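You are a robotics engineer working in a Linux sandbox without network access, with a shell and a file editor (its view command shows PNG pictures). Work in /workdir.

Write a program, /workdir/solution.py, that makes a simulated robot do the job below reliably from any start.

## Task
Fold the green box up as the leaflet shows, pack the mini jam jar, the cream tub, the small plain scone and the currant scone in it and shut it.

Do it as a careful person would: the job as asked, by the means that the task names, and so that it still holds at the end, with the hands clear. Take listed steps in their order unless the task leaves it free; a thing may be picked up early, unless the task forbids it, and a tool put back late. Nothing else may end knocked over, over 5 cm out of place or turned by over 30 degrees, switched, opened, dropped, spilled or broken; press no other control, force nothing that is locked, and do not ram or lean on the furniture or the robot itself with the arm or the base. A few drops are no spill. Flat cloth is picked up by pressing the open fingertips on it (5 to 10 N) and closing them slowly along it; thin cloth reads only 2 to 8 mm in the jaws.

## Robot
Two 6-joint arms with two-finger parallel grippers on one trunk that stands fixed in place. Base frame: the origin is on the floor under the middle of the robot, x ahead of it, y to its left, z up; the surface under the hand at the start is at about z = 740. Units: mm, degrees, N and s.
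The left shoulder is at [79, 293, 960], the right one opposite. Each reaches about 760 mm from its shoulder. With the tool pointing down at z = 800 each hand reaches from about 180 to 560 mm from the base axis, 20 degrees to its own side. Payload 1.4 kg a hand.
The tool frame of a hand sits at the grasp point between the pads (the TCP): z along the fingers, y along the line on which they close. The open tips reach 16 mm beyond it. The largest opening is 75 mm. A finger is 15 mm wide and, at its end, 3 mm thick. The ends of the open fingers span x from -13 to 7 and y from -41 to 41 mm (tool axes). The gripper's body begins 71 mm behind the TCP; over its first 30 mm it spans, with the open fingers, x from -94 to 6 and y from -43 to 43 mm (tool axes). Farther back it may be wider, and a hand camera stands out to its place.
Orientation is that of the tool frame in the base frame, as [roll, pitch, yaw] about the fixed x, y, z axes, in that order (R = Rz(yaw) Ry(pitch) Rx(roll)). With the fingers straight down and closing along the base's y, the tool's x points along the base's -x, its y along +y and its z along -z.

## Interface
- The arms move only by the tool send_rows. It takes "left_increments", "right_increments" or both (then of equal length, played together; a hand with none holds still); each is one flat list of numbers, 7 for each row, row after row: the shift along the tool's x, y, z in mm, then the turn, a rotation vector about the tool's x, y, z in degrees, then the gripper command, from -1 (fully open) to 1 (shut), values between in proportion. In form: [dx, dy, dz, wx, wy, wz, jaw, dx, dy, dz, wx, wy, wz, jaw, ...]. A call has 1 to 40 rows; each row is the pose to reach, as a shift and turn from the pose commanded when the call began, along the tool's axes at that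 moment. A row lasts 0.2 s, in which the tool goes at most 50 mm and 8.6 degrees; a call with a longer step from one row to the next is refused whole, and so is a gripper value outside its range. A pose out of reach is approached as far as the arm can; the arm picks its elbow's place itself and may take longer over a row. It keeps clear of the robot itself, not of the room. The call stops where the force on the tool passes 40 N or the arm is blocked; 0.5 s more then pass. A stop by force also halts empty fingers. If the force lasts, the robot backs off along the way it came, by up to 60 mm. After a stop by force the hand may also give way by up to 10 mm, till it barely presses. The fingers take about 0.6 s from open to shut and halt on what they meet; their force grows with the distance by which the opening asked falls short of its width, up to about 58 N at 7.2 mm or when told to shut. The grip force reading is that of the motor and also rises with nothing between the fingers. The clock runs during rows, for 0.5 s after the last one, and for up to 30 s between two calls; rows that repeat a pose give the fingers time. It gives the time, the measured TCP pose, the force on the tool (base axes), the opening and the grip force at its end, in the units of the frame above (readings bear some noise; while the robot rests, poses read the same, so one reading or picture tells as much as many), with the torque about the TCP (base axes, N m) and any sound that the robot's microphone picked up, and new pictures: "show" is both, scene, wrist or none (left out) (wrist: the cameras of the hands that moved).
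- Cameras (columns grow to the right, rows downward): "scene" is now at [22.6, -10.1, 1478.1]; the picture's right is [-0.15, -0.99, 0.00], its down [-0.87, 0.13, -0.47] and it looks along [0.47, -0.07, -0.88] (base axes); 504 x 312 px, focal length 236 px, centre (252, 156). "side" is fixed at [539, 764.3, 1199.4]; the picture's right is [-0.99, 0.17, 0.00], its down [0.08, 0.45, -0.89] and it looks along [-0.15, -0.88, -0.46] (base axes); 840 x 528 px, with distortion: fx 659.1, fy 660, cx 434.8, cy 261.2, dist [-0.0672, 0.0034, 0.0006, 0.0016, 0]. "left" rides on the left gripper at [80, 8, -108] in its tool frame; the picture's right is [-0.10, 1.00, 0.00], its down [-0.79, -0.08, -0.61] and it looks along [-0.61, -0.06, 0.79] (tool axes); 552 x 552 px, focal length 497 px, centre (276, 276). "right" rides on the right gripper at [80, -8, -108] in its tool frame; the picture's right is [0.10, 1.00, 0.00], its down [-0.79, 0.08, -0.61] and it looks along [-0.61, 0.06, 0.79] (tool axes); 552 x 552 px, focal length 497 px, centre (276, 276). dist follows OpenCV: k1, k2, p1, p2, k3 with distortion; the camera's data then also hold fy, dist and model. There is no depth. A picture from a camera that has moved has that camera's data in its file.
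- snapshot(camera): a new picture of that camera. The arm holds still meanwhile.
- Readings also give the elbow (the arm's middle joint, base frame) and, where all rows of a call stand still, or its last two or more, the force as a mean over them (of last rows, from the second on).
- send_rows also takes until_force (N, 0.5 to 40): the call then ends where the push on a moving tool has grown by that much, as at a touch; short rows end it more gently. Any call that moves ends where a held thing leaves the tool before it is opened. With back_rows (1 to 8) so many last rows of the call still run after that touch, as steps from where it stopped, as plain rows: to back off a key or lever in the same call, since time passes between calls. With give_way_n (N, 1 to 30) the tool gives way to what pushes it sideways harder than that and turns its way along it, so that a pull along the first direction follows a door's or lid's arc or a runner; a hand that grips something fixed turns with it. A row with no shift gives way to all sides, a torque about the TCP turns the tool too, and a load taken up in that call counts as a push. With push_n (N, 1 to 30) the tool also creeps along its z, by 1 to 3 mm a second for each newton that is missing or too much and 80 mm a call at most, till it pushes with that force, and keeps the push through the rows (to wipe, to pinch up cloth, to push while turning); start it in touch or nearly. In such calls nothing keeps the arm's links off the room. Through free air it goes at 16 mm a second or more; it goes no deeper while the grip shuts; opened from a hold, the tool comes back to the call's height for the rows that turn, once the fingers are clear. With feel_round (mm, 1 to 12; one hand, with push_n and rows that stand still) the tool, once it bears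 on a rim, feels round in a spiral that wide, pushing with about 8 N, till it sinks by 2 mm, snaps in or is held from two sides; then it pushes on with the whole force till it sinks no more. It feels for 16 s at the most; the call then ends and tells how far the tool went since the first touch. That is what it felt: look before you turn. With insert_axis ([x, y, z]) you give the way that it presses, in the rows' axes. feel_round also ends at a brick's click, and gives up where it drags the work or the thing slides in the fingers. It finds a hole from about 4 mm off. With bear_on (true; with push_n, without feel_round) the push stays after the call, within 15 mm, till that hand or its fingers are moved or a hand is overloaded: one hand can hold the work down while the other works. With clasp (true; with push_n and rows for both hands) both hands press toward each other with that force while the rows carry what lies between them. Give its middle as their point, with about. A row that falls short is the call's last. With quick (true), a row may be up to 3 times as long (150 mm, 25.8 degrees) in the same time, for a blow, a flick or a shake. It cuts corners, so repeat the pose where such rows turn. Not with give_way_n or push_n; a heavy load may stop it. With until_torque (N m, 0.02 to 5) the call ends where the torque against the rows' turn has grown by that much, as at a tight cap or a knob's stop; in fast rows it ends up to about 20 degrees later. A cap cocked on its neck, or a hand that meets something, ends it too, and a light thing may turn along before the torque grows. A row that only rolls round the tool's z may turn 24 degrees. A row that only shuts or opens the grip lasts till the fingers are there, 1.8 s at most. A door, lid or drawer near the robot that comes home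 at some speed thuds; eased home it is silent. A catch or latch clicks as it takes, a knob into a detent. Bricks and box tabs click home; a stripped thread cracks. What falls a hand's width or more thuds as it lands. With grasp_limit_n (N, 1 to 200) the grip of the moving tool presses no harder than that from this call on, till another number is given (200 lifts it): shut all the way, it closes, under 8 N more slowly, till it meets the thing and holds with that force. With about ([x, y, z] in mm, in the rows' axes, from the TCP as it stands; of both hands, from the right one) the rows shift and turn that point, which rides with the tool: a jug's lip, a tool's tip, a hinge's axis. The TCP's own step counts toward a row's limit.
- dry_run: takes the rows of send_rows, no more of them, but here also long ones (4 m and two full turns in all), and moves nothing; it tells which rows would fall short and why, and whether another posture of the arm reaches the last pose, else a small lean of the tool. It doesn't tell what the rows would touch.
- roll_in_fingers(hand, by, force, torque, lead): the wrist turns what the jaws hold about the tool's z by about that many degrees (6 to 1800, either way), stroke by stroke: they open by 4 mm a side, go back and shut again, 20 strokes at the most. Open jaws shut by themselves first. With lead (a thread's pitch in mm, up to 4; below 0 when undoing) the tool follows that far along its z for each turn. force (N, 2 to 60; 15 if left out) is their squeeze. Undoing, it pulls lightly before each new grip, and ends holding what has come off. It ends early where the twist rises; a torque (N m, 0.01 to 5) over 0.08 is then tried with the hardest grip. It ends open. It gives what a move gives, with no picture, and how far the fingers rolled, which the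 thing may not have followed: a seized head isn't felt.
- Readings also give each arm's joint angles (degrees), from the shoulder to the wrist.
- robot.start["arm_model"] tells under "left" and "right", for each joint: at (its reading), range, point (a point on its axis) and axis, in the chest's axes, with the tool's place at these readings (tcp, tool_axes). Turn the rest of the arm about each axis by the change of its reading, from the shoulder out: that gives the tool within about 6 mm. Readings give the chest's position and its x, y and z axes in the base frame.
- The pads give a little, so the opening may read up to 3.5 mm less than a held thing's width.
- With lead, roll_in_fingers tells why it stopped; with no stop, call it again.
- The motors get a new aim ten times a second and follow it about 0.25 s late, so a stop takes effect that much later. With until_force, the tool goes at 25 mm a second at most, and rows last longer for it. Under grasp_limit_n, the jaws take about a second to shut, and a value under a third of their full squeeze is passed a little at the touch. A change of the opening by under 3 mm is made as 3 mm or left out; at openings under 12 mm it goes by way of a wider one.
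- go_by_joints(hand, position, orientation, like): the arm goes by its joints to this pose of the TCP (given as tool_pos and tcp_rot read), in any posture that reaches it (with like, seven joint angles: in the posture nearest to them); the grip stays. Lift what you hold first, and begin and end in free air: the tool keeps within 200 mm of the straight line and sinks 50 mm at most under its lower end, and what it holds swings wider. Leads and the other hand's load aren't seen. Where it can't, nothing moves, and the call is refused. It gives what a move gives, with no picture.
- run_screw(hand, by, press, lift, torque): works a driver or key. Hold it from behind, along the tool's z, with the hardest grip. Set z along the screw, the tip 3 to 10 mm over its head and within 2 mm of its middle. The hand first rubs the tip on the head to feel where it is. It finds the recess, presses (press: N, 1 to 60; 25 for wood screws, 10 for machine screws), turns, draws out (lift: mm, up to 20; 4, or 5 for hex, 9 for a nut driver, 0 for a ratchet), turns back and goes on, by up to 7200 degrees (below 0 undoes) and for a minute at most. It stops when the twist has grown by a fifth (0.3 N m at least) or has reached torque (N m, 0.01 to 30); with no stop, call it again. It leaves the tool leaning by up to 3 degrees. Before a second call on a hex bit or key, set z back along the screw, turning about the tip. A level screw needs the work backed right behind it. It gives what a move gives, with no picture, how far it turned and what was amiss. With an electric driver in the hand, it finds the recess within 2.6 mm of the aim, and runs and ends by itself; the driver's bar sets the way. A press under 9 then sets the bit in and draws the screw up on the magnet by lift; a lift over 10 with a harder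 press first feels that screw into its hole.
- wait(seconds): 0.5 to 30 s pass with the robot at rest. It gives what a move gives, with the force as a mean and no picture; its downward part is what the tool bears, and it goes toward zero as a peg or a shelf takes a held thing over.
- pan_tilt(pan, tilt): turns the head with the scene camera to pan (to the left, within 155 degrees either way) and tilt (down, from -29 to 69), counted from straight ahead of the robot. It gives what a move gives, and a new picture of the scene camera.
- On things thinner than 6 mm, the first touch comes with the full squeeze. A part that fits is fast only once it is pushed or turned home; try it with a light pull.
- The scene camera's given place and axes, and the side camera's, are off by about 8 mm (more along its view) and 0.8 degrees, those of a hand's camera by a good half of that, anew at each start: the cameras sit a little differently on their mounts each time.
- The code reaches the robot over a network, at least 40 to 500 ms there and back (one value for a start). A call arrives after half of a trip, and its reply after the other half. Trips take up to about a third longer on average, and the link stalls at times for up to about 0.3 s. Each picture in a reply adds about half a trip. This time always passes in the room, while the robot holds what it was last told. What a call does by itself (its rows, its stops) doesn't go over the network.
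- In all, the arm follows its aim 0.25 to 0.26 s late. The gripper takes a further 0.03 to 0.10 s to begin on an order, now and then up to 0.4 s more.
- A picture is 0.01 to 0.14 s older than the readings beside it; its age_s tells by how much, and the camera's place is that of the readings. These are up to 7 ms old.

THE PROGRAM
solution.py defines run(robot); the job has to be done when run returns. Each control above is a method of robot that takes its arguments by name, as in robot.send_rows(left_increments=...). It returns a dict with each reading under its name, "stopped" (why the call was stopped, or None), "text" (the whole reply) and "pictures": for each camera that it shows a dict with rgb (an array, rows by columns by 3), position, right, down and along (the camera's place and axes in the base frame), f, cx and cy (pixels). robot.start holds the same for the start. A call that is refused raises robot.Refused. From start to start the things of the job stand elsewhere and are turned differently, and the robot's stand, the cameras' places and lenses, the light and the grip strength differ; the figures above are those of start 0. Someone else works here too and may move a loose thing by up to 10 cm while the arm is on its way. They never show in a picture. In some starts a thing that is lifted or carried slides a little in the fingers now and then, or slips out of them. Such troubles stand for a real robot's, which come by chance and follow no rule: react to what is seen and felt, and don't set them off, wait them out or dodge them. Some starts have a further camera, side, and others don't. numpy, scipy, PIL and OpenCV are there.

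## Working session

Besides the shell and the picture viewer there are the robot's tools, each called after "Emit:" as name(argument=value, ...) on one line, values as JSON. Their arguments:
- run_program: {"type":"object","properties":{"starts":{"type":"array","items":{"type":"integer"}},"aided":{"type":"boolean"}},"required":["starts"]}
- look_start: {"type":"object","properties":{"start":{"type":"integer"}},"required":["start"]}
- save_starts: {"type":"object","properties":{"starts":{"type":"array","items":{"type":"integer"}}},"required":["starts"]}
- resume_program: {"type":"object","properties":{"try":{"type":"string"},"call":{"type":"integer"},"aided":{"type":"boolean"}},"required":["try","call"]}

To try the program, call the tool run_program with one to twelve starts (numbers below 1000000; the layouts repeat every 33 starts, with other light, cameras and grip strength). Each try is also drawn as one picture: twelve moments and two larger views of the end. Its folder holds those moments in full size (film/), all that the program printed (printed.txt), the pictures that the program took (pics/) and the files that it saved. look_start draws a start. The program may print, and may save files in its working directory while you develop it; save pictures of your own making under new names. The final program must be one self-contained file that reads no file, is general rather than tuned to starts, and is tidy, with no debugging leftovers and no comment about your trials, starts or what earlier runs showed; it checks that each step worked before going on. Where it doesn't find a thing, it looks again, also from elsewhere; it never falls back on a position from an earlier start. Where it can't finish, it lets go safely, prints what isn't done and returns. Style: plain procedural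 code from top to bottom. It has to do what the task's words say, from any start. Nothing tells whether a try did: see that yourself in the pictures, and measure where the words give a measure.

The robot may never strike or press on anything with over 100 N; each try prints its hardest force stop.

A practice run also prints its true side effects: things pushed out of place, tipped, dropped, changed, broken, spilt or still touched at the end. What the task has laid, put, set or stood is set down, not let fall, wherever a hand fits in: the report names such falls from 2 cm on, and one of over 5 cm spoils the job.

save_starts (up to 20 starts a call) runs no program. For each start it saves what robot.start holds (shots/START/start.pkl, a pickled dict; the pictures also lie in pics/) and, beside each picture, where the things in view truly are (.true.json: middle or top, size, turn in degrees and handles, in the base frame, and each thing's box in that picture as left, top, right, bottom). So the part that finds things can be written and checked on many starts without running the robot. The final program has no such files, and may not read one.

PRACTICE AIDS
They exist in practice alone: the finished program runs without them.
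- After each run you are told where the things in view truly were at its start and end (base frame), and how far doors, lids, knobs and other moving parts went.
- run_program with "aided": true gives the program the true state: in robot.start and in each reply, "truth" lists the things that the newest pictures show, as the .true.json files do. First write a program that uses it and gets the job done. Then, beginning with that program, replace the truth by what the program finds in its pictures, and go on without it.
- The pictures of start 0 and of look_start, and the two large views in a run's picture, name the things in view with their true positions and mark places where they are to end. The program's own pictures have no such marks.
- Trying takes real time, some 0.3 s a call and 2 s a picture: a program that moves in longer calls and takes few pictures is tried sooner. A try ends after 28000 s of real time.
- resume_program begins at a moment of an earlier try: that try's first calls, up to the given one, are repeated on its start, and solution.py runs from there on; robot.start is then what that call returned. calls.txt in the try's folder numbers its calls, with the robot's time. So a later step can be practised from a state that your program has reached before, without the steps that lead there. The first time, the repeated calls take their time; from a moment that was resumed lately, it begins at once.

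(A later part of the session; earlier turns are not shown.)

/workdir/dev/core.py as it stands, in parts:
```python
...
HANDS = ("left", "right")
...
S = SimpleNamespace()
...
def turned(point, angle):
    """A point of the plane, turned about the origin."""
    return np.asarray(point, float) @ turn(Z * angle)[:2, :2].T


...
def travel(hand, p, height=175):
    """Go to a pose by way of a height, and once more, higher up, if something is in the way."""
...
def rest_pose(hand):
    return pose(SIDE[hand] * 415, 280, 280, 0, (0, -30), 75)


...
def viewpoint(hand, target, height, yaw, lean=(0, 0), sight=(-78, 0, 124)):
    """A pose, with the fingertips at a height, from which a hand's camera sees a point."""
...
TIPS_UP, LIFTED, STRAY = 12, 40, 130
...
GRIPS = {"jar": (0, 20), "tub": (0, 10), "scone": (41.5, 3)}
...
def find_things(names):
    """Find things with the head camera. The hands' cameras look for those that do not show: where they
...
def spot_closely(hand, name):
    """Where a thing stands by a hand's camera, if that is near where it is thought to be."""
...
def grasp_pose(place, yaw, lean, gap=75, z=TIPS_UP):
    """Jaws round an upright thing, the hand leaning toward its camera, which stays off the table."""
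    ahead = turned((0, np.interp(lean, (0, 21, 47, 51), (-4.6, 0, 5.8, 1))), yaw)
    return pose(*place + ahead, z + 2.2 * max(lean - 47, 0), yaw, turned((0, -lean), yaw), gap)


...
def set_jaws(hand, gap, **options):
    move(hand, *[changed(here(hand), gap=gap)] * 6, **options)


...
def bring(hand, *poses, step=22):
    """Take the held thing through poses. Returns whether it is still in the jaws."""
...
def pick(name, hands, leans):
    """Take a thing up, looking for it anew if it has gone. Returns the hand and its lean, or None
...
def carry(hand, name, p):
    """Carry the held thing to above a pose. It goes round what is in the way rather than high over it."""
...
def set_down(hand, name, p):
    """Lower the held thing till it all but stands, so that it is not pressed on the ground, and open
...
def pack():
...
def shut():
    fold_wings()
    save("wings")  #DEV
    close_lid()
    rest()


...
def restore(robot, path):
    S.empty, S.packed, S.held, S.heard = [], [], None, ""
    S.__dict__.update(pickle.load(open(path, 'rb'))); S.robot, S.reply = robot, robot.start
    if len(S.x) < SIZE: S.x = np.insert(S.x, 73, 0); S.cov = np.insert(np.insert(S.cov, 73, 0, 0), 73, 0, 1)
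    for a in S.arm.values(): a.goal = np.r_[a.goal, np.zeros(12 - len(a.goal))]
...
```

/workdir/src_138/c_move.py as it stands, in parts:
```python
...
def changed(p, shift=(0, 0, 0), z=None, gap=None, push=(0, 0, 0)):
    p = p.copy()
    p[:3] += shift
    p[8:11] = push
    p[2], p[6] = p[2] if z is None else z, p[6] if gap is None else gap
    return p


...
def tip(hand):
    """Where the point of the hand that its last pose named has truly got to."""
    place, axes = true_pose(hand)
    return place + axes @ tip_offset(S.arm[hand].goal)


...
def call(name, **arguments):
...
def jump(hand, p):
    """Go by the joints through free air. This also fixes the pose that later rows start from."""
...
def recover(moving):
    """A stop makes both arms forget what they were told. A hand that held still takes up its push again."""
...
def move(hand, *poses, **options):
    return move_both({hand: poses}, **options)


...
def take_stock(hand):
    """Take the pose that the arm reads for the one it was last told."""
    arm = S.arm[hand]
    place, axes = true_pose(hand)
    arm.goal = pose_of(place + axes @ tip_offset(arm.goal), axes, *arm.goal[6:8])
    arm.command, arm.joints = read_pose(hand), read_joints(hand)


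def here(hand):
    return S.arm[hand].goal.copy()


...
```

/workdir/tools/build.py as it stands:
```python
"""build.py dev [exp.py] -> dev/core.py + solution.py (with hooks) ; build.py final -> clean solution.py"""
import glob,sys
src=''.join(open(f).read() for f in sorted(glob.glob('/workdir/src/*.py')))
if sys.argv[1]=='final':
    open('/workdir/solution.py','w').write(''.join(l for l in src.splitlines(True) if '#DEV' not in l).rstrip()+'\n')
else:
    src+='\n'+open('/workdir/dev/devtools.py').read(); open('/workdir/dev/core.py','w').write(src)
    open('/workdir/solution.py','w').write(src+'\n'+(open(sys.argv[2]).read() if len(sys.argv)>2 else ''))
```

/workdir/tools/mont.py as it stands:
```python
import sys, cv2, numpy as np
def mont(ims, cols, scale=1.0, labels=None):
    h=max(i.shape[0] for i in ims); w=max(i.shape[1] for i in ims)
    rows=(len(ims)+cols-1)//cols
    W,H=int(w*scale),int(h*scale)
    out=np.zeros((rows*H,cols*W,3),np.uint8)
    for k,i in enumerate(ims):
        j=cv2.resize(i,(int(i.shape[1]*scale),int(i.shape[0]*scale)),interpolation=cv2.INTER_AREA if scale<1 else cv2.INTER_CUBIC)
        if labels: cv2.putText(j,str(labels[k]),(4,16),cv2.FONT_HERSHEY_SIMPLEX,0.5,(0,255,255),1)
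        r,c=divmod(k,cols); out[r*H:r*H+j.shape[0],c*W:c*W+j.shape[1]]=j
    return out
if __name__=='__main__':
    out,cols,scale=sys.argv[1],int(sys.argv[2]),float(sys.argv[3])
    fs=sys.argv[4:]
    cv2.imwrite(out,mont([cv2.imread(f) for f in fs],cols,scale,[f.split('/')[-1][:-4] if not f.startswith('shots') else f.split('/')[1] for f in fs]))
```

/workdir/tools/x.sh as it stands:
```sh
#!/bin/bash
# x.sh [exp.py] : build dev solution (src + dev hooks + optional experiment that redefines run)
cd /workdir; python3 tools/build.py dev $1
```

Emit:
resume_program(try="139_start2241", call=371)

```text
start 2241: the program ran to its end; ended at 1015 s after 160 calls; force stops 5, the hardest at 40 N; side effects: tea fruit broken; tea fruit is still touched; picture: runs/145_start2241/film.png
truly, at the start (base frame, mm): green box middle [410.0, 76.0, 741.0], turned -123.0 degrees; mini jam jar middle [512.0, -274.0, 761.0], turned 15.0 degrees; green box inside top [413.0, 73.0, 743.0], turned -123.0 degrees; cream tub middle [630.0, -213.0, 757.0], turned -10.0 degrees; small plain scone middle [700.0, 181.0, 758.0], turned -36.0 degrees; currant scone middle [569.0, 355.0, 758.0], turned 56.0 degrees; green box right inner wall middle [297.0, -100.0, 741.0], turned to 0.0 degrees (shut 90.0, open 0.0); green box right wall top middle [316.0, -70.0, 741.0], turned to 0.0 degrees (shut 90.0, open 0.0); green box right outer wall middle [336.0, -39.0, 741.0], turned to 0.0 degrees (shut 90.0, open 0.0); green box right back ear middle [419.0, -82.0, 741.0], turned to 0.0 degrees (shut 90.0, open 0.0); green box front wall middle [330.0, 127.0, 741.0], turned to 0.0 degrees (shut 90.0, open 0.0); green box right front ear middle [262.0, 19.0, 741.0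], turned to -0.0 degrees (shut 90.0, open 0.0); green box left front ear middle [400.0, 233.0, 741.0], turned to -0.0 degrees (shut 90.0, open 0.0); green box right lid wing middle [505.0, -124.0, 741.0], turned to 0.0 degrees (shut 90.0, open 0.0); green box left outer wall middle [483.0, 190.0, 741.0], turned to 0.0 degrees (shut 90.0, open 0.0); green box back wall middle [489.0, 24.0, 741.0], turned to -0.0 degrees (shut 90.0, open 0.0)
truly, at the end (base frame, mm): green box middle [400.0, 8.0, 741.0], turned -89.0 degrees; mini jam jar middle [423.0, -11.0, 764.0], turned 13.0 degrees; green box inside top [404.0, 8.0, 743.0], turned -89.0 degrees; cream tub middle [419.0, 50.0, 760.0], turned -15.0 degrees; small plain scone middle [380.0, -33.0, 761.0], turned -26.0 degrees; currant scone middle [584.0, 358.0, 758.0], turned 80.0 degrees; gingerbread chimney middle [499.0, 437.0, 784.0], turned -90.0 degrees; doorway gable middle [599.0, 520.0, 815.0], turned -90.0 degrees; gingerbread roof panel middle [549.0, 520.0, 798.0], turned -90.0 degrees; pointed fir biscuit middle [449.0, 472.0, 791.0], turned -90.0 degrees; slotted biscuit stand middle [499.0, 520.0, 751.0], turned -90.0 degrees; gingerbread side wall middle [499.0, 551.0, 784.0], turned -90.0 degrees; striped candy cane middle [399.0, 434.0, 786.0], turned -90.0 degrees; gingerbread fence middle [399.0, 518.0, 770.0], turned -90.0 degrees; flat-topped fir biscuit middle [449.0, 568.0, 785.0], turned -90.0 degrees; green box left lid wing middle [461.0, 126.0, 868.0], turned to 0.0 degrees (shut 90.0, open 0.0)
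truly, parts that move: green box right inner wall turns from 90 (shut) to 0 (open) degrees: 0 at the start, 0 to 0 on the way, 0 at the end; green box right wall top turns from 90 (shut) to 0 (open) degrees: 0 at the start, 0 to 0 on the way, 0 at the end; green box right outer wall turns from 90 (shut) to 0 (open) degrees: 0 at the start, 0 to 0 on the way, 0 at the end; green box right back ear turns from 90 (shut) to 0 (open) degrees: 0 at the start, 0 to 0 on the way, 0 at the end; green box front wall turns from 90 (shut) to 0 (open) degrees: 0 at the start, 0 to 0 on the way, 0 at the end; green box right front ear turns from 90 (shut) to 0 (open) degrees: -0 at the start, -0 to -0 on the way, -0 at the end; green box left front ear turns from 90 (shut) to 0 (open) degrees: -0 at the start, -0 to -0 on the way, -0 at the end; green box right lid wing turns from 90 (shut) to 0 (open) degrees: 0 at the start, 0 to 0 on the way, 0 at the end
50 [-353.6  562.6] [1.6 1.9] 45.1/1.8 45.1/1.5 44.1/15.7 41.2/0.1
60 [-350.3  564.8] [1.3 2.2] 42.1/0.7 41.1/10.9 41.2/1.2 41.2/1.3
70 [-350.8  568.1] [0.9 2.3] 42.4/2.6 41.7/18.0 41.9/1.1 41.7/1.3
80 [-348.2  570.2] [-0.4 -2.5] 41.1/7.5 41.9/9.6 40.9/9.4 41.2/1.6
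110 [-349.6  571.3] [ 0.9 -2.3] 42.4/6.3 41.9/2.4 41.9/2.8 41.9/3.1
103 [-350.7  580.3] [ 0.6 -2.4] 41.1/0.0STOP 41.2/1.0 41.2/1.5 41.2/1.0
90 [-356.5  599.8] [-0.  -2.5] 41.9/0.3STOP 41.9/0.7 41.9/0.5 41.9/0.2
96 [-352.3  592.6] [ 0.3 -2.5] 41.1/1.0STOP 41.1/1.3 41.1/1.1 41.1/1.1
96 [-359.  601.] [ 0.3 -2.5] 68.8/0.2STOP 68.8/0.1 68.8/0.0 68.8/0.0
96 [-360.6  604. ] [-0.3  2.5] 41.1/0.1STOP 41.1/0.3 41.1/1.2 41.1/0.7
85 [-360.2  622.4] [0.2 2.5] 43.9/2.9 43.9/2.9 43.9/2.1 43.9/1.8
75 [-362.6  606.6] [0.6 2.4] 41.2/1.3 41.2/0.8 41.2/0.6 41.2/0.5
65 [-362.6  605.1] [1.1 2.3] 41.9/0.8 41.9/0.5 41.9/0.8 41.9/0.7
55 [-361.7  602.8] [1.4 2. ] 41.5/1.6 41.5/2.1 41.5/1.6 41.5/0.9
100 [-360.3  605.1] [-0.4  2.5] 40.4/1.2 40.5/1.5 40.5/2.1 40.5/2.1
106 [-359.3  593.3] [-0.7  2.4] 41.9/1.5 41.7/0.9 41.7/1.0 41.7/1.0
```

```bash
cd /workdir; ls runs/143_start2241/pics | tr '\n' ' '; grep -E "STOP" runs/145_start2241/log.txt | cut -c1-220; rm -f view/a.png; python3 tools/mont.py view/a.png 2 1.0 $(ls runs/143_start2241/pics/*.png | grep -v "000_" | tail -4)
```

```text
427_left.json 427_left.png 429_left.json 429_left.png 435_left.json 435_left.png 436_side.json 436_side.png #421 STOP <module>/run stopped in row 6 (left hand): the force on the tool passed its limit at 40 N (the readings are from after the stop); the commanded pose is now the measured one []
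#422 STOP <module>/run stopped in row 4 (left hand): the force on the tool passed its limit at 40 N (the readings are from after the stop); the commanded pose is now the measured one []
#432 STOP <module>/run stopped in row 4 (left hand): the force on the tool passed its limit at 40 N (the readings are from after the stop); the commanded pose is now the measured one []
#457 STOP <module>/run stopped in row 4 (left hand): the force on the tool passed its limit at 40 N (the readings are from after the stop); the commanded pose is now the measured one []
```

View /workdir/view/a.png

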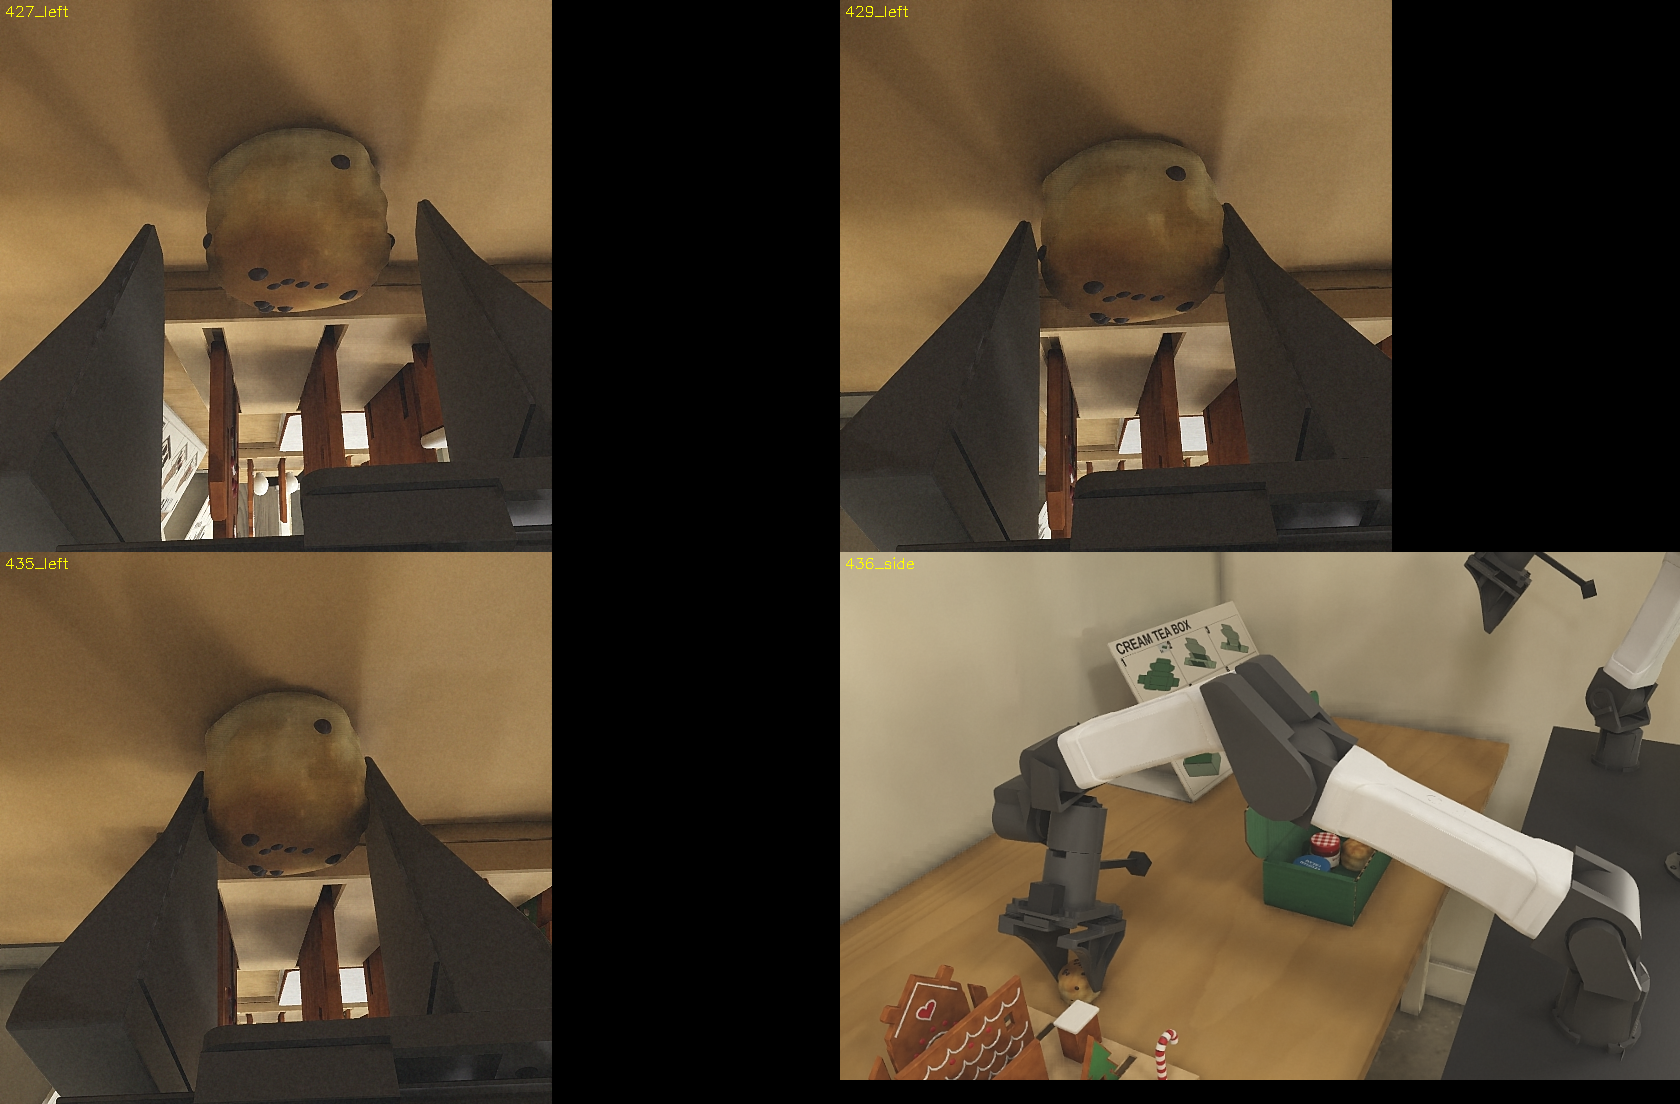

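```bash
cd /workdir && cat > exp/e28.py <<'E'
def run(robot):
    restore(robot, '/workdir/runs/139_start2241/packed3.pkl')
    for h in HANDS: take_stock(h)
    S.arm['left'].goal[6] = 75
    hand, name = 'left', 'second scone'
    move(hand, changed(here(hand), z=170))
    for h in HANDS: jump(h, rest_pose(h))
    def rd(r): return f"{r['left_finger_gap']}/{r['left_grasp_force']}" + ("STOP" if r["stopped"] else "")
    def watched_close():
        S.arm[hand].goal[6] = 41.5
        out = [rd(call('send_rows', left_increments=[0.01, 0, 0, 0, 0, 0, 1 - 41.5 / 37.5], grasp_limit_n=3))]
        if S.reply['stopped']: recover([hand])
        for _ in range(3): out.append(rd(call('wait', seconds=0.5)))
        return out
    rng = np.random.default_rng(0)
    find_things([name])
    got = pick(name, [hand], [28])
    print('picked', rd(S.reply))
    place = np.array([-260., 450.])
    p = grasp_pose(place, 0, 24)
    carry(hand, name, p); set_down(hand, name, p); S.things[name] = place
    for k in range(24):
        yaw, size = (0, 80)[k // 6 % 2] + rng.uniform(-10, 10), (0, 3.5, -3.5)[k % 3]
        if S.arm[hand].unsure:
            move(hand, changed(here(hand), z=120)); jump(hand, changed(here(hand), z=120))
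        travel(hand, grasp_pose(S.things[name], yaw, 24, z=62), 62)
        found = spot_closely(hand, name)
        if found is not None: S.things[name] = found
        p = grasp_pose(S.things[name] + turned((size, 0), yaw), yaw, 24)
        move(hand, p, step=12)
        e0 = tip(hand) - p[:3]
        out = watched_close()
        print(round(yaw), size, S.things[name].round(1), e0, tip(hand) - p[:3], *out)
        set_jaws(hand, 75, grasp_limit_n=200)
E
tools/x.sh exp/e28.py; grep -n "def jump" -A22 src/c_move.py
```

```text
110:def jump(hand, p):
111-    """Go by the joints through free air. This also fixes the pose that later rows start from."""
112-    arm = S.arm[hand]
113-    joints = nearest_joints(hand, p, joints_for(hand, p)[0])
114-    place, axes = chain(hand, joints)[:2]
115-    angles = Rotation.from_matrix(TABLE_AXES.T @ axes).as_euler("xyz", degrees=True)
116-    call("go_by_joints", hand=hand, position=(TABLE_AXES.T @ place + TABLE_ORIGIN).tolist(),
117-         orientation=angles.tolist(), like=np.insert(joints, 2, 0).tolist())
118-    arm.way = np.sign(joints - arm.joints)
119-    arm.command, arm.joints, arm.goal, arm.unsure = (place, axes), joints, changed(p, gap=arm.goal[6]), False
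120-
121-
122-def plan_rows(hand, poses, step, spin):
123-    """Rows along straight lines through the poses, led so as to make up for the joints' friction.
124-    Fast ones slow down at the end, or the soft arm would swing."""
125-    arm = S.arm[hand]
126-    joints, way, rows = arm.joints, arm.way, []
127-    for number, (start, end) in enumerate(zip([arm.goal, *poses], poses)):
128-        (a, a_axes), (b, b_axes) = tool_pose(start), tool_pose(end)
129-        swing = np.linalg.norm(turn_vector(b_axes @ a_axes.T))
130-        length = np.linalg.norm(b - a) + 2.5 * np.linalg.norm(end[8:11] - start[8:11])
131-        count = int(max(length / step, max(swing, abs(end[3] - start[3])) / spin)) + 1
132-        slowing = number == len(poses) - 1 and length > 30 and step > 19
```

Emit:
resume_program(try="139_start2241", call=371)

```text
start 2241: the program ran to its end; ended at 1089 s after 210 calls; force stops 0; side effects: none; picture: runs/146_start2241/film.png
truly, at the start (base frame, mm): green box middle [410.0, 76.0, 741.0], turned -123.0 degrees; mini jam jar middle [512.0, -274.0, 761.0], turned 15.0 degrees; green box inside top [413.0, 73.0, 743.0], turned -123.0 degrees; cream tub middle [630.0, -213.0, 757.0], turned -10.0 degrees; small plain scone middle [700.0, 181.0, 758.0], turned -36.0 degrees; currant scone middle [569.0, 355.0, 758.0], turned 56.0 degrees; green box right inner wall middle [297.0, -100.0, 741.0], turned to 0.0 degrees (shut 90.0, open 0.0); green box right wall top middle [316.0, -70.0, 741.0], turned to 0.0 degrees (shut 90.0, open 0.0); green box right outer wall middle [336.0, -39.0, 741.0], turned to 0.0 degrees (shut 90.0, open 0.0); green box right back ear middle [419.0, -82.0, 741.0], turned to 0.0 degrees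 (shut 90.0, open 0.0); green box front wall middle [330.0, 127.0, 741.0], turned to 0.0 degrees (shut 90.0, open 0.0); green box right front ear middle [262.0, 19.0, 741.0], turned to -0.0 degrees (shut 90.0, open 0.0); green box left front ear middle [400.0, 233.0, 741.0], turned to -0.0 degrees (shut 90.0, open 0.0); green box right lid wing middle [505.0, -124.0, 741.0], turned to 0.0 degrees (shut 90.0, open 0.0); green box left outer wall middle [483.0, 190.0, 741.0], turned to 0.0 degrees (shut 90.0, open 0.0); green box back wall middle [489.0, 24.0, 741.0], turned to -0.0 degrees (shut 90.0, open 0.0)
truly, at the end (base frame, mm): green box middle [400.0, 8.0, 741.0], turned -89.0 degrees; mini jam jar middle [423.0, -11.0, 764.0], turned 13.0 degrees; green box inside top [404.0, 8.0, 743.0], turned -89.0 degrees; cream tub middle [419.0, 50.0, 760.0], turned -15.0 degrees; small plain scone middle [380.0, -33.0, 761.0], turned -26.0 degrees; currant scone middle [442.0, 263.0, 758.0], turned -40.0 degrees; green box left outer wall middle [398.0, 112.0, 775.0], turned to 89.6 degrees (shut 90.0, open 0.0); green box left inner wall middle [398.0, 105.0, 776.0], turned to 97.3 degrees (shut 90.0, open 0.0); green box left wall top middle [398.0, 108.0, 808.0], turned to 82.0 degrees (shut 90.0, open 0.0); green box left lid wing middle [462.0, 126.0, 868.0], turned to -1.5 degrees (shut 90.0, open 0.0); striped candy cane middle [399.0, 434.0, 786.0], turned -90.0 degrees; gingerbread chimney middle [499.0, 437.0, 784.0], turned -90.0 degrees; pointed fir biscuit middle [449.0, 472.0, 791.0], turned -90.0 degrees; green box back wall middle [462.0, 9.0, 775.0], turned to 89.4 degrees (shut 90.0, open 0.0); gingerbread fence middle [399.0, 518.0, 770.0], turned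 -90.0 degrees; slotted biscuit stand middle [499.0, 520.0, 751.0], turned -90.0 degrees
truly, parts that move: green box right inner wall turns from 90 (shut) to 0 (open) degrees: 0 at the start, 0 to 0 on the way, 0 at the end; green box right wall top turns from 90 (shut) to 0 (open) degrees: 0 at the start, 0 to 0 on the way, 0 at the end; green box right outer wall turns from 90 (shut) to 0 (open) degrees: 0 at the start, 0 to 0 on the way, 0 at the end; green box right back ear turns from 90 (shut) to 0 (open) degrees: 0 at the start, 0 to 0 on the way, 0 at the end; green box front wall turns from 90 (shut) to 0 (open) degrees: 0 at the start, 0 to 0 on the way, 0 at the end; green box right front ear turns from 90 (shut) to 0 (open) degrees: -0 at the start, -0 to -0 on the way, -0 at the end; green box left front ear turns from 90 (shut) to 0 (open) degrees: -0 at the start, -0 to -0 on the way, -0 at the end; green box right lid wing turns from 90 (shut) to 0 (open) degrees: 0 at the start, 0 to 0 on the way, 0 at the end
picked 41.9/3.0
3 0 [-260.8  451.3] [ 0.2 -1.1 -1.3] [-0.3 -1.7 -2.1] 43.9/4.2 43.4/2.1 43.4/1.9 43.4/2.3
-5 3.5 [-259.6  451.2] [-0.3 -0.4 -0.5] [-0.6 -0.8 -1.2] 44.2/9.3 41.9/3.0 41.9/2.5 41.9/2.8
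-9 -3.5 [-255.8  451.6] [ 0.3 -0.4  1.7] [ 0.5 -1.5 -0.1] 44.1/5.8 43.4/1.7 43.4/2.5 43.4/2.2
-10 0 [-257.6  451.8] [-0.7 -0.5 -0.4] [-0.7 -0.8 -1.1] 44.9/11.0 42.1/2.8 42.1/2.9 42.1/2.9
6 3.5 [-258.7  451.6] [ 0.5 -0.  -0.6] [ 0.2 -1.6 -1.5] 45.8/2.4 42.1/3.8 42.1/3.2 42.1/3.3
8 -3.5 [-255.6  452.4] [-1.1 -0.7  0.7] [-1.8 -1.7 -1.7] 45.6/2.1 42.0/2.6 42.1/3.5 42.1/3.1
82 0 [-263.1  449. ] [ 0.1 -0.5  0.6] [-0.5 -1.1 -1.3] 42.3/5.0 41.9/3.2 41.9/3.0 41.9/3.0
85 3.5 [-263.9  446.8] [ 0.1 -0.5 -0.5] [-0.9 -0.8 -2. ] 43.8/7.3 41.7/2.9 41.7/3.0 41.7/2.8
81 -3.5 [-263.4  449.2] [-0.3 -0.3  0.6] [-0.5 -1.  -0.5] 43.6/3.9 43.2/2.4 43.2/2.3 43.2/1.9
89 0 [-264.5  444. ] [0.5 0.6 0.8] [ 0.6 -1.7 -2.3] 44.1/11.0 42.1/3.5 42.1/3.4 42.1/3.1
86 3.5 [-265.2  442.3] [0.6 0.4 0.1] [-0.  -0.9 -2.2] 43.0/9.2 41.9/2.6 41.9/2.1 41.9/3.2
70 -3.5 [-265.3  445.2] [ 0.3 -1.   0.8] [-0.  -2.1 -1.5] 43.6/3.7 43.4/2.3 43.4/1.9 43.4/2.1
7 0 [-263.9  442. ] [0.5 0.7 0.3] [ 0.8 -0.6 -1.8] 43.6/11.1 42.1/2.8 42.1/2.7 42.1/3.4
-9 3.5 [-261.1  441.6] [-0.  -0.2  1.8] [ 0.3 -1.2  0.4] 43.9/11.1 41.9/2.4 41.9/3.1 41.9/2.9
5 -3.5 [-257.5  440.7] [ 0.7 -0.6  0.8] [ 0.6 -0.1  1. ] 45.1/5.6 43.0/12.5 40.4/5.0 40.4/5.0
-6 0 [-259.2  440.5] [ 1.1 -0.1 -0.5] [ 0.7 -0.7 -1.9] 42.4/5.0 42.0/3.2 42.0/2.8 42.0/2.8
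7 3.5 [-258.6  440.8] [ 0.5 -0.3  0.1] [ 0.1 -0.4 -0.8] 44.2/8.5 42.1/3.6 42.1/3.1 42.1/2.6
1 -3.5 [-254.  441.] [0.6 0.6 0.3] [ 0.9 -0.2 -0.2] 45.8/2.7 42.1/3.1 42.1/2.7 42.1/3.0
76 0 [-258.8  439.1] [ 1.6 -0.3  0.7] [ 0.7 -1.2 -1.1] 45.8/2.2 42.1/3.6 42.0/3.3 42.0/3.2
78 3.5 [-259.9  437.8] [0.4 0.8 1. ] [-0.9 -0.5 -1.4] 44.5/11.2 41.9/2.9 41.9/3.0 41.9/2.6
71 -3.5 [-258.9  440.7] [ 0.5 -0.7  0.4] [ 0.2 -3.  -2. ] 43.8/4.0 43.5/2.2 43.5/2.5 43.5/1.8
72 0 [-260.4  434.7] [ 0.3  0.1 -0.5] [ 0.  -0.2 -1.7] 45.8/2.0 42.0/2.3 42.0/2.7 42.0/2.9
83 3.5 [-261.   434.1] [0.1 0.4 0.8] [-0.4 -0.9 -1.5] 44.1/8.4 41.9/2.8 41.9/2.5 41.9/2.3
83 -3.5 [-261.7  436.7] [-0.2  0.1  0.7] [-0.4 -0.7 -1.6] 43.6/3.8 42.6/2.1 42.6/2.1 42.8/2.6
```

```bash
cd /workdir && cat > exp/e28.py <<'E'
ASK = 42.4
GRIPS["scone"] = (ASK, 3)
def run(robot):
    restore(robot, '/workdir/runs/139_start2241/packed3.pkl')
    def rd(r): return f"{r['left_finger_gap']}/{r['left_grasp_force']}" + ("STOP" if r["stopped"] else "")
    print('same', rd(robot.send_rows(left_increments=[0, 0, 0, 0, 0, 0, 1 - ASK / 37.5] * 6, grasp_limit_n=3)), rd(robot.wait(seconds=1)))
    call('send_rows', left_increments=[0, 0, 0, 0, 0, 0, -1] * 3, grasp_limit_n=200)
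    for h in HANDS: take_stock(h)
    S.arm['left'].goal[6] = 75
    hand, name = 'left', 'second scone'
    move(hand, changed(here(hand), z=170))
    for h in HANDS: jump(h, rest_pose(h))
    rng = np.random.default_rng(0)
    find_things([name])
    got = pick(name, [hand], [28])
    print('picked', rd(S.reply))
    place = np.array([-260., 450.])
    p = grasp_pose(place, 0, 24)
    carry(hand, name, p); set_down(hand, name, p); S.things[name] = place
    out = []
    for k in range(40):
        yaw, lean = rng.uniform(-20, 85), (24, 44)[k % 2]
        if S.arm[hand].unsure:
            move(hand, changed(here(hand), z=120)); jump(hand, changed(here(hand), z=120))
        travel(hand, grasp_pose(S.things[name], yaw, lean, z=62), 62)
        if k % 3 == 0:
            found = spot_closely(hand, name)
            if found is not None: S.things[name] = found
        p = grasp_pose(S.things[name], yaw, lean)
        move(hand, p, step=12)
        n = S.calls
        set_jaws(hand, ASK, grasp_limit_n=3)
        a = rd(S.reply) + '*' * (S.calls - n - 1)
        n = S.calls
        kept = bring(hand, changed(p, z=LIFTED), step=12)
        out.append(a + '>' + rd(S.reply) + '*' * (S.calls - n - 1) + ('' if kept else 'LOST'))
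        set_down(hand, name, changed(p, 1 * Z))
    print(*out)
E
tools/x.sh exp/e28.py
```

```text
(no output)
```

Emit:
resume_program(try="139_start2241", call=371)

```text
start 2241: the program ran to its end; ended at 1624 s after 514 calls; force stops 0; side effects: none; picture: runs/147_start2241/film.png
truly, at the start (base frame, mm): green box middle [410.0, 76.0, 741.0], turned -123.0 degrees; mini jam jar middle [512.0, -274.0, 761.0], turned 15.0 degrees; green box inside top [413.0, 73.0, 743.0], turned -123.0 degrees; cream tub middle [630.0, -213.0, 757.0], turned -10.0 degrees; small plain scone middle [700.0, 181.0, 758.0], turned -36.0 degrees; currant scone middle [569.0, 355.0, 758.0], turned 56.0 degrees; green box right inner wall middle [297.0, -100.0, 741.0], turned to 0.0 degrees (shut 90.0, open 0.0); green box right wall top middle [316.0, -70.0, 741.0], turned to 0.0 degrees (shut 90.0, open 0.0); green box right outer wall middle [336.0, -39.0, 741.0], turned to 0.0 degrees (shut 90.0, open 0.0); green box right back ear middle [419.0, -82.0, 741.0], turned to 0.0 degrees (shut 90.0, open 0.0); green box front wall middle [330.0, 127.0, 741.0], turned to 0.0 degrees (shut 90.0, open 0.0); green box right front ear middle [262.0, 19.0, 741.0], turned to -0.0 degrees (shut 90.0, open 0.0); green box left front ear middle [400.0, 233.0, 741.0], turned to -0.0 degrees (shut 90.0, open 0.0); green box right lid wing middle [505.0, -124.0, 741.0], turned to 0.0 degrees (shut 90.0, open 0.0); green box left outer wall middle [483.0, 190.0, 741.0], turned to 0.0 degrees (shut 90.0, open 0.0); green box back wall middle [489.0, 24.0, 741.0], turned to -0.0 degrees (shut 90.0, open 0.0)
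truly, at the end (base frame, mm): green box middle [400.0, 8.0, 741.0], turned -89.0 degrees; mini jam jar middle [424.0, -12.0, 764.0], turned 13.0 degrees; green box inside top [404.0, 8.0, 743.0], turned -89.0 degrees; cream tub middle [419.0, 49.0, 760.0], turned -15.0 degrees; small plain scone middle [380.0, -34.0, 761.0], turned -26.0 degrees; currant scone middle [441.0, 271.0, 758.0], turned -14.0 degrees; green box left lid wing middle [461.0, 125.0, 868.0], turned to -0.2 degrees (shut 90.0, open 0.0); green box left wall top middle [399.0, 108.0, 808.0], turned to 82.4 degrees (shut 90.0, open 0.0); green box left outer wall middle [398.0, 111.0, 775.0], turned to 89.6 degrees (shut 90.0, open 0.0); striped candy cane middle [399.0, 434.0, 786.0], turned -90.0 degrees; green box left inner wall middle [399.0, 104.0, 776.0], turned to 96.9 degrees (shut 90.0, open 0.0); gingerbread chimney middle [499.0, 437.0, 784.0], turned -90.0 degrees; pointed fir biscuit middle [449.0, 472.0, 791.0], turned -90.0 degrees; gingerbread fence middle [399.0, 518.0, 770.0], turned -90.0 degrees; slotted biscuit stand middle [499.0, 520.0, 751.0], turned -90.0 degrees; green box back wall middle [462.0, 9.0, 775.0], turned to 89.5 degrees (shut 90.0, open 0.0)
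truly, parts that move: green box right inner wall turns from 90 (shut) to 0 (open) degrees: 0 at the start, 0 to 0 on the way, 0 at the end; green box right wall top turns from 90 (shut) to 0 (open) degrees: 0 at the start, 0 to 0 on the way, 0 at the end; green box right outer wall turns from 90 (shut) to 0 (open) degrees: 0 at the start, 0 to 0 on the way, 0 at the end; green box right back ear turns from 90 (shut) to 0 (open) degrees: 0 at the start, 0 to 0 on the way, 0 at the end; green box front wall turns from 90 (shut) to 0 (open) degrees: 0 at the start, 0 to 89.4 on the way, 89.4 at the end; green box right front ear turns from 90 (shut) to 0 (open) degrees: -0 at the start, -0 to -0 on the way, -0 at the end; green box left front ear turns from 90 (shut) to 0 (open) degrees: -0 at the start, -0 to -0 on the way, -0 at the end; green box right lid wing turns from 90 (shut) to 0 (open) degrees: 0 at the start, 0 to 0 on the way, 0 at the end
same 42.8/2.4STOP 42.8/2.2
picked 43.4/1.7
42.0/3.1*>42.0/3.0 42.8/2.4>42.8/3.1 43.4/2.3>43.4/2.4 42.1/2.8*>42.1/2.8 41.9/3.2*>41.9/3.0 41.1/0.8>32.4/0.2*****LOST 41.9/2.5*>41.9/2.8 41.1/3.5*>41.1/3.9 41.9/2.8*>41.9/2.3 41.5/1.5*>33.1/0.1***LOST 41.7/2.8*>41.7/3.1 42.4/1.1*>38.9/3.3*** 41.9/3.1*>41.9/3.1 42.1/1.3*>42.1/1.5* 42.1/2.6*>42.1/2.7 42.4/0.9*>42.4/1.0* 43.2/1.9>43.0/2.1 41.7/2.7*>41.7/3.5 41.2/2.1*>41.2/2.1 41.9/1.5*>41.9/1.6 42.4/1.1*>33.3/0.4****LOST 42.1/1.2*>42.1/1.0 40.9/3.2*>40.9/2.7 42.4/1.1*>42.4/1.0 42.4/1.0*>42.4/1.3 42.1/1.0*>34.8/0.0****LOST 43.0/6.6*>42.0/1.6 41.1/0.9>32.9/0.1****LOST 42.0/0.2>38.5/1.1*** 42.0/0.5>38.7/1.5*** 41.7/0.0>37.9/1.7*** 41.7/0.0>37.9/2.0*** 40.8/1.2>32.7/0.2****LOST 42.6/0.0>38.9/1.1*** 42.1/0.0>29.5/0.0*******LOST 42.0/0.0>38.2/1.1** 42.0/0.1>29.5/0.1*******LOST 41.7/0.7>38.9/1.5***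 41.9/0.7>37.2/2.9*** 42.1/0.1>38.4/1.5***
```

```bash
cd /workdir && grep -E "close " runs/147_start2241/log.txt | cut -c1-150; ls runs/147_start2241/pics/*left.png | wc -l; rm -f view/a.png; python3 tools/mont.py view/a.png 6 0.5 $(ls runs/147_start2241/pics/*left.png | sort -V | tail -14)
```

```text
#371 close second scone [array([ 2.3, -1.1])] [array([-352.3,  565.1])]
#384 close second scone [array([ 2.5, -5.5])] [array([-257.5,  444.5])]
#412 close second scone [array([ 2.8, -1.1])] [array([-254.8,  443.4])]
#448 close second scone [array([4.9, 1.2])] [array([-249.8,  444.6])]
#482 close second scone [array([-5.7, -3.3])] [array([-255.6,  441.3])]
#522 close second scone [array([-1.8, -3.4])] [array([-257.4,  437.9])]
#557 close second scone [array([-0.8,  4.3])] [array([-258.2,  442.2])]
#592 close second scone [array([-0.3,  0.1])] [array([-258.5,  442.3])]
#630 close second scone [array([1.8, 0.9])] [array([-256.7,  443.2])]
#667 close second scone [array([ 3. , -1.4])] [array([-253.7,  441.7])]
#706 close second scone [array([-4.9, -1.6])] [array([-258.6,  440.1])]
#743 close second scone [array([ 1.8, -3.7])] [array([-256.8,  436.4])]
#783 close second scone [array([-6.1, -0.6])] [array([-262.9,  435.7])]
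#823 close second scone [array([ 0.8, -5.2])] [array([-262.1,  430.5])]
#865 close second scone [array([-6.9,  5.1])] [array([-268.9,  435.6])]
16
```

View /workdir/view/a.png

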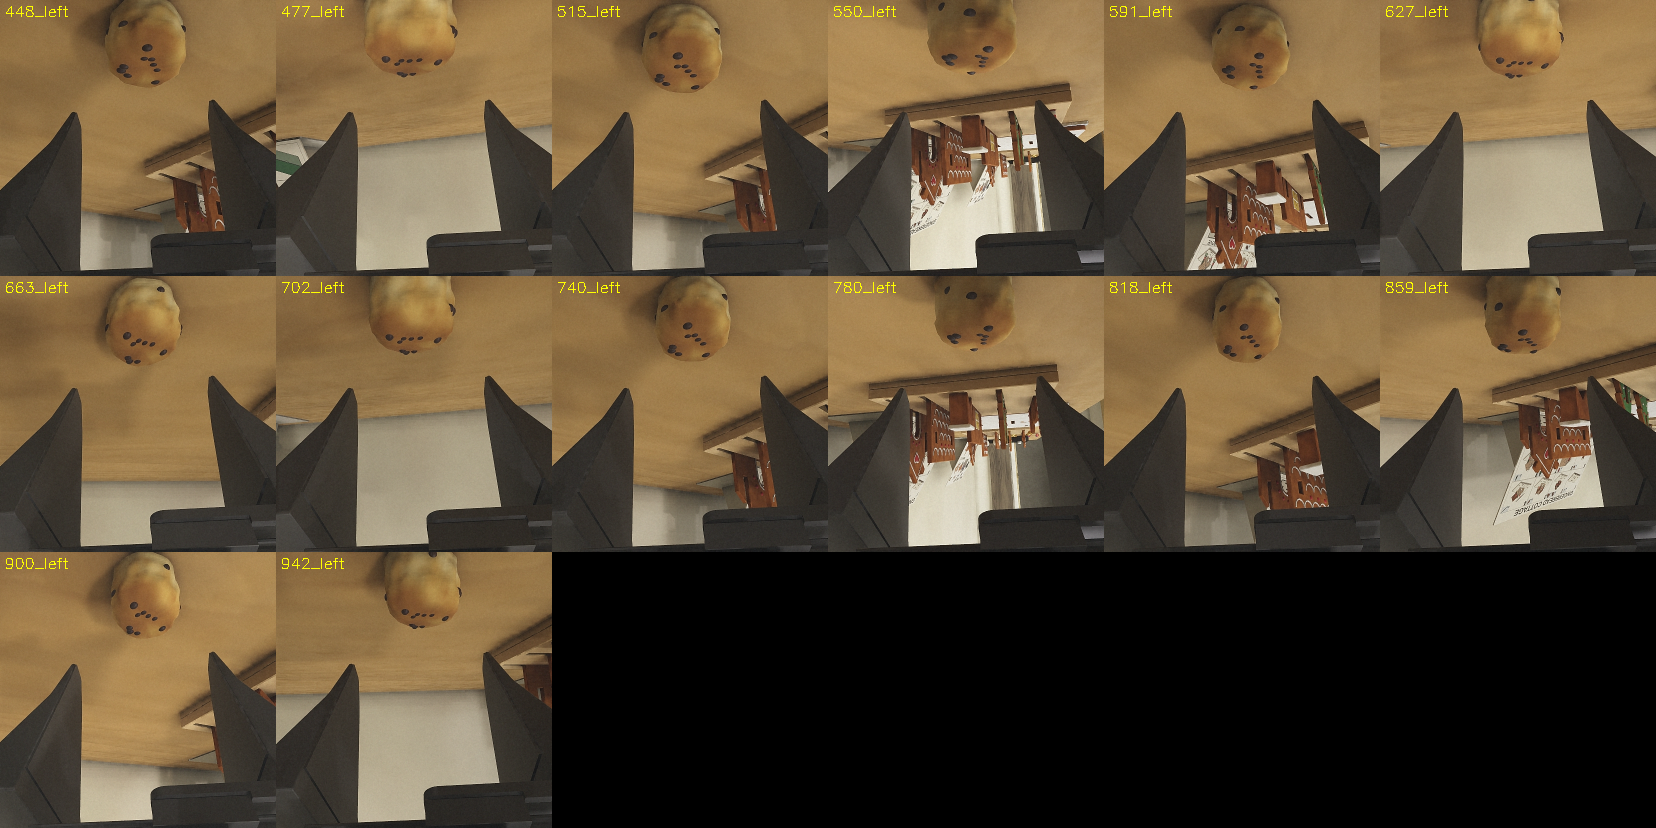

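```bash
cd /workdir
cat > exp/e29.py <<'E'
_tip, _ONCE = tip, []
def tip(hand):
    import traceback
    f = traceback.extract_stack()[-2]
    if f.name == 'pack_next' and '> 63' in f.line and not _ONCE:
        _ONCE.append(1); return _tip(hand) + 20 * Z
    return _tip(hand)
def run(robot):
    restore(robot, '/workdir/runs/139_start2241/packed3.pkl')
    for h in HANDS: take_stock(h)
    S.arm['left'].goal[6] = 75
    move('left', changed(here('left'), z=170))
    for h in HANDS: jump(h, rest_pose(h))
    global SLOTS_IN_BOX
    SLOTS_IN_BOX = SLOTS_IN_BOX[3:]
    pack(); shut()
    print(''.join(l[:170] + '\n' for l in open('log.txt').read().split('\n') if any(w in l for w in ('FOUL', 'put', 'closed', 'filled', 'carry', 'STOP', 'spotted'))))
E
tools/x.sh exp/e29.py
```

```text
(no output)
```

Emit:
resume_program(try="139_start2241", call=371)

```text
start 2241: the program ran to its end; ended at 1029 s after 133 calls; force stops 0; side effects: tea fruit broken; picture: runs/148_start2241/film.png
truly, at the start (base frame, mm): green box middle [410.0, 76.0, 741.0], turned -123.0 degrees; mini jam jar middle [512.0, -274.0, 761.0], turned 15.0 degrees; green box inside top [413.0, 73.0, 743.0], turned -123.0 degrees; cream tub middle [630.0, -213.0, 757.0], turned -10.0 degrees; small plain scone middle [700.0, 181.0, 758.0], turned -36.0 degrees; currant scone middle [569.0, 355.0, 758.0], turned 56.0 degrees; green box right inner wall middle [297.0, -100.0, 741.0], turned to 0.0 degrees (shut 90.0, open 0.0); green box right wall top middle [316.0, -70.0, 741.0], turned to 0.0 degrees (shut 90.0, open 0.0); green box right outer wall middle [336.0, -39.0, 741.0], turned to 0.0 degrees (shut 90.0, open 0.0); green box right back ear middle [419.0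, -82.0, 741.0], turned to 0.0 degrees (shut 90.0, open 0.0); green box front wall middle [330.0, 127.0, 741.0], turned to 0.0 degrees (shut 90.0, open 0.0); green box right front ear middle [262.0, 19.0, 741.0], turned to -0.0 degrees (shut 90.0, open 0.0); green box left front ear middle [400.0, 233.0, 741.0], turned to -0.0 degrees (shut 90.0, open 0.0); green box right lid wing middle [505.0, -124.0, 741.0], turned to 0.0 degrees (shut 90.0, open 0.0); green box left outer wall middle [483.0, 190.0, 741.0], turned to 0.0 degrees (shut 90.0, open 0.0); green box back wall middle [489.0, 24.0, 741.0], turned to -0.0 degrees (shut 90.0, open 0.0)
truly, at the end (base frame, mm): green box middle [397.0, 9.0, 741.0], turned -89.0 degrees; mini jam jar middle [420.0, -10.0, 764.0], turned 13.0 degrees; cream tub middle [416.0, 51.0, 760.0], turned -15.0 degrees; small plain scone middle [377.0, -34.0, 761.0], turned -26.0 degrees; currant scone middle [373.0, 26.0, 761.0], turned -34.0 degrees; striped candy cane middle [399.0, 434.0, 786.0], turned -90.0 degrees; gingerbread fence middle [399.0, 518.0, 770.0], turned -90.0 degrees; pointed fir biscuit middle [449.0, 472.0, 791.0], turned -90.0 degrees; gingerbread chimney middle [499.0, 437.0, 784.0], turned -90.0 degrees; red door biscuit middle [399.0, 601.0, 777.0], turned -90.0 degrees; flat-topped fir biscuit middle [449.0, 568.0, 785.0], turned -90.0 degrees; gingerbread side wall middle [499.0, 551.0, 784.0], turned -90.0 degrees; slotted biscuit stand middle [499.0, 520.0, 751.0], turned -90.0 degrees; gingerbread roof panel middle [549.0, 520.0, 798.0], turned -90.0 degrees; green box left wall top middle [396.0, 109.0, 808.0], turned to 82.2 degrees (shut 90.0, open 0.0); doorway gable middle [599.0, 520.0,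 815.0], turned -90.0 degrees
truly, parts that move: green box right inner wall turns from 90 (shut) to 0 (open) degrees: 0 at the start, 0 to 98.5 on the way, 98.1 at the end; green box right wall top turns from 90 (shut) to 0 (open) degrees: 0 at the start, 0 to 81.2 on the way, 81.2 at the end; green box right outer wall turns from 90 (shut) to 0 (open) degrees: 0 at the start, 0 to 89.6 on the way, 89.6 at the end; green box right back ear turns from 90 (shut) to 0 (open) degrees: 0 at the start, 0 to 89.6 on the way, 89.6 at the end; green box front wall turns from 90 (shut) to 0 (open) degrees: 0 at the start, 0 to 89.6 on the way, 89.3 at the end; green box right front ear turns from 90 (shut) to 0 (open) degrees: -0 at the start, -0 to 89.6 on the way, 89.6 at the end; green box left front ear turns from 90 (shut) to 0 (open) degrees: -0 at the start, -0 to 89.6 on the way, 89.5 at the end; green box right lid wing turns from 90 (shut) to 0 (open) degrees: 0 at the start, 0 to 172 on the way, 91.2 at the end
#368 spotted {'second scone': array([-354.,  564.])} []
#376 closed second scone 14.5 l tip [-344.1  175.6    9.8] err [ 0.5 -1.2 -2.2] F [ 0.7 -1.5  0.9] gap 41.9 
#377 STOP grip/bring stopped in row 1 (left hand): the held thing left the tool; the commanded pose is now the measured one []
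#378 carry 40 0 233 1.0
#382 FOUL [-22.8 368.9  52.9]
#383 carry 40 0 233 1.0
#384 STOP carry/bring stopped in row 11 (left hand): the held thing left the tool; the commanded pose is now the measured one []
#388 put second scone 1.1 l tip [-346.   174.7   12.4] err [-1.4 -2.3 -1.6] F [ 0.  -1.2  1.3] gap 41.7 
#394 filled 0.07142857142857142
#395 spotted {'second scone': array([-356.,  563.])} []
#403 STOP grip/set_jaws stopped in row 4 (left hand): the held thing left the tool; the commanded pose is now the measured one []
#404 closed second scone 2.2 l tip [-346.1  177.    12.7] err [0.3 0.3 0.7] F [-0.4 -6.4  0.2] gap 40.2 
#405 carry 40 0 234 1.0
#411 put second scone 1.7 l tip [-16.2 -22.7  15.1] err [-0.2 -2.3 -1.9] F [ 0.6 -0.4  1.4] gap 40.2 
#418 filled 1.0
```

```bash
cd /workdir && cat > exp/e30.py <<'E'
MODE = 1
def run(robot):
    restore(robot, '/workdir/runs/139_start2241/packed3.pkl')
    for h in HANDS: take_stock(h)
    S.arm['left'].goal[6] = 75
    hand, name = 'left', 'second scone'
    move(hand, changed(here(hand), z=170))
    for h in HANDS: jump(h, rest_pose(h))
    def rd(r): return f"{r['left_finger_gap']}/{r['left_grasp_force']}"
    rng = np.random.default_rng(0)
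    home = S.things[name].copy()
    for k in range(14):
        yaw, lean = 96, 28
        if S.arm[hand].unsure:
            move(hand, changed(here(hand), z=150)); jump(hand, changed(here(hand), z=150))
        travel(hand, viewpoint(hand, np.r_[S.things[name], 30], 150, yaw, sight=(-45, 0, 124)))
        S.things[name] = spot_closely(hand, name)
        p = grasp_pose(S.things[name] + (0, np.clip(home[1] - S.things[name][1], -2, 2)), yaw, lean)
        travel(hand, changed(p, z=58), 100)
        move(hand, p, step=12)
        e0 = tip(hand) - p[:3]
        if MODE == 1: move(hand, *[changed(p, gap=60)] * 2)
        e1, t, n = tip(hand) - p[:3], S.reply['clock'], S.calls
        set_jaws(hand, 41.5, grasp_limit_n=3)
        print(S.things[name].round(1), e0, e1, tip(hand) - p[:3], round(S.reply['clock'] - t, 1), rd(S.reply), '*' * (S.calls - n - 1), rd(call('wait', seconds=0.5)))
        set_jaws(hand, 75, grasp_limit_n=200)
    move(hand, changed(here(hand), z=150))
E
tools/x.sh exp/e30.py
```

```text
(no output)
```

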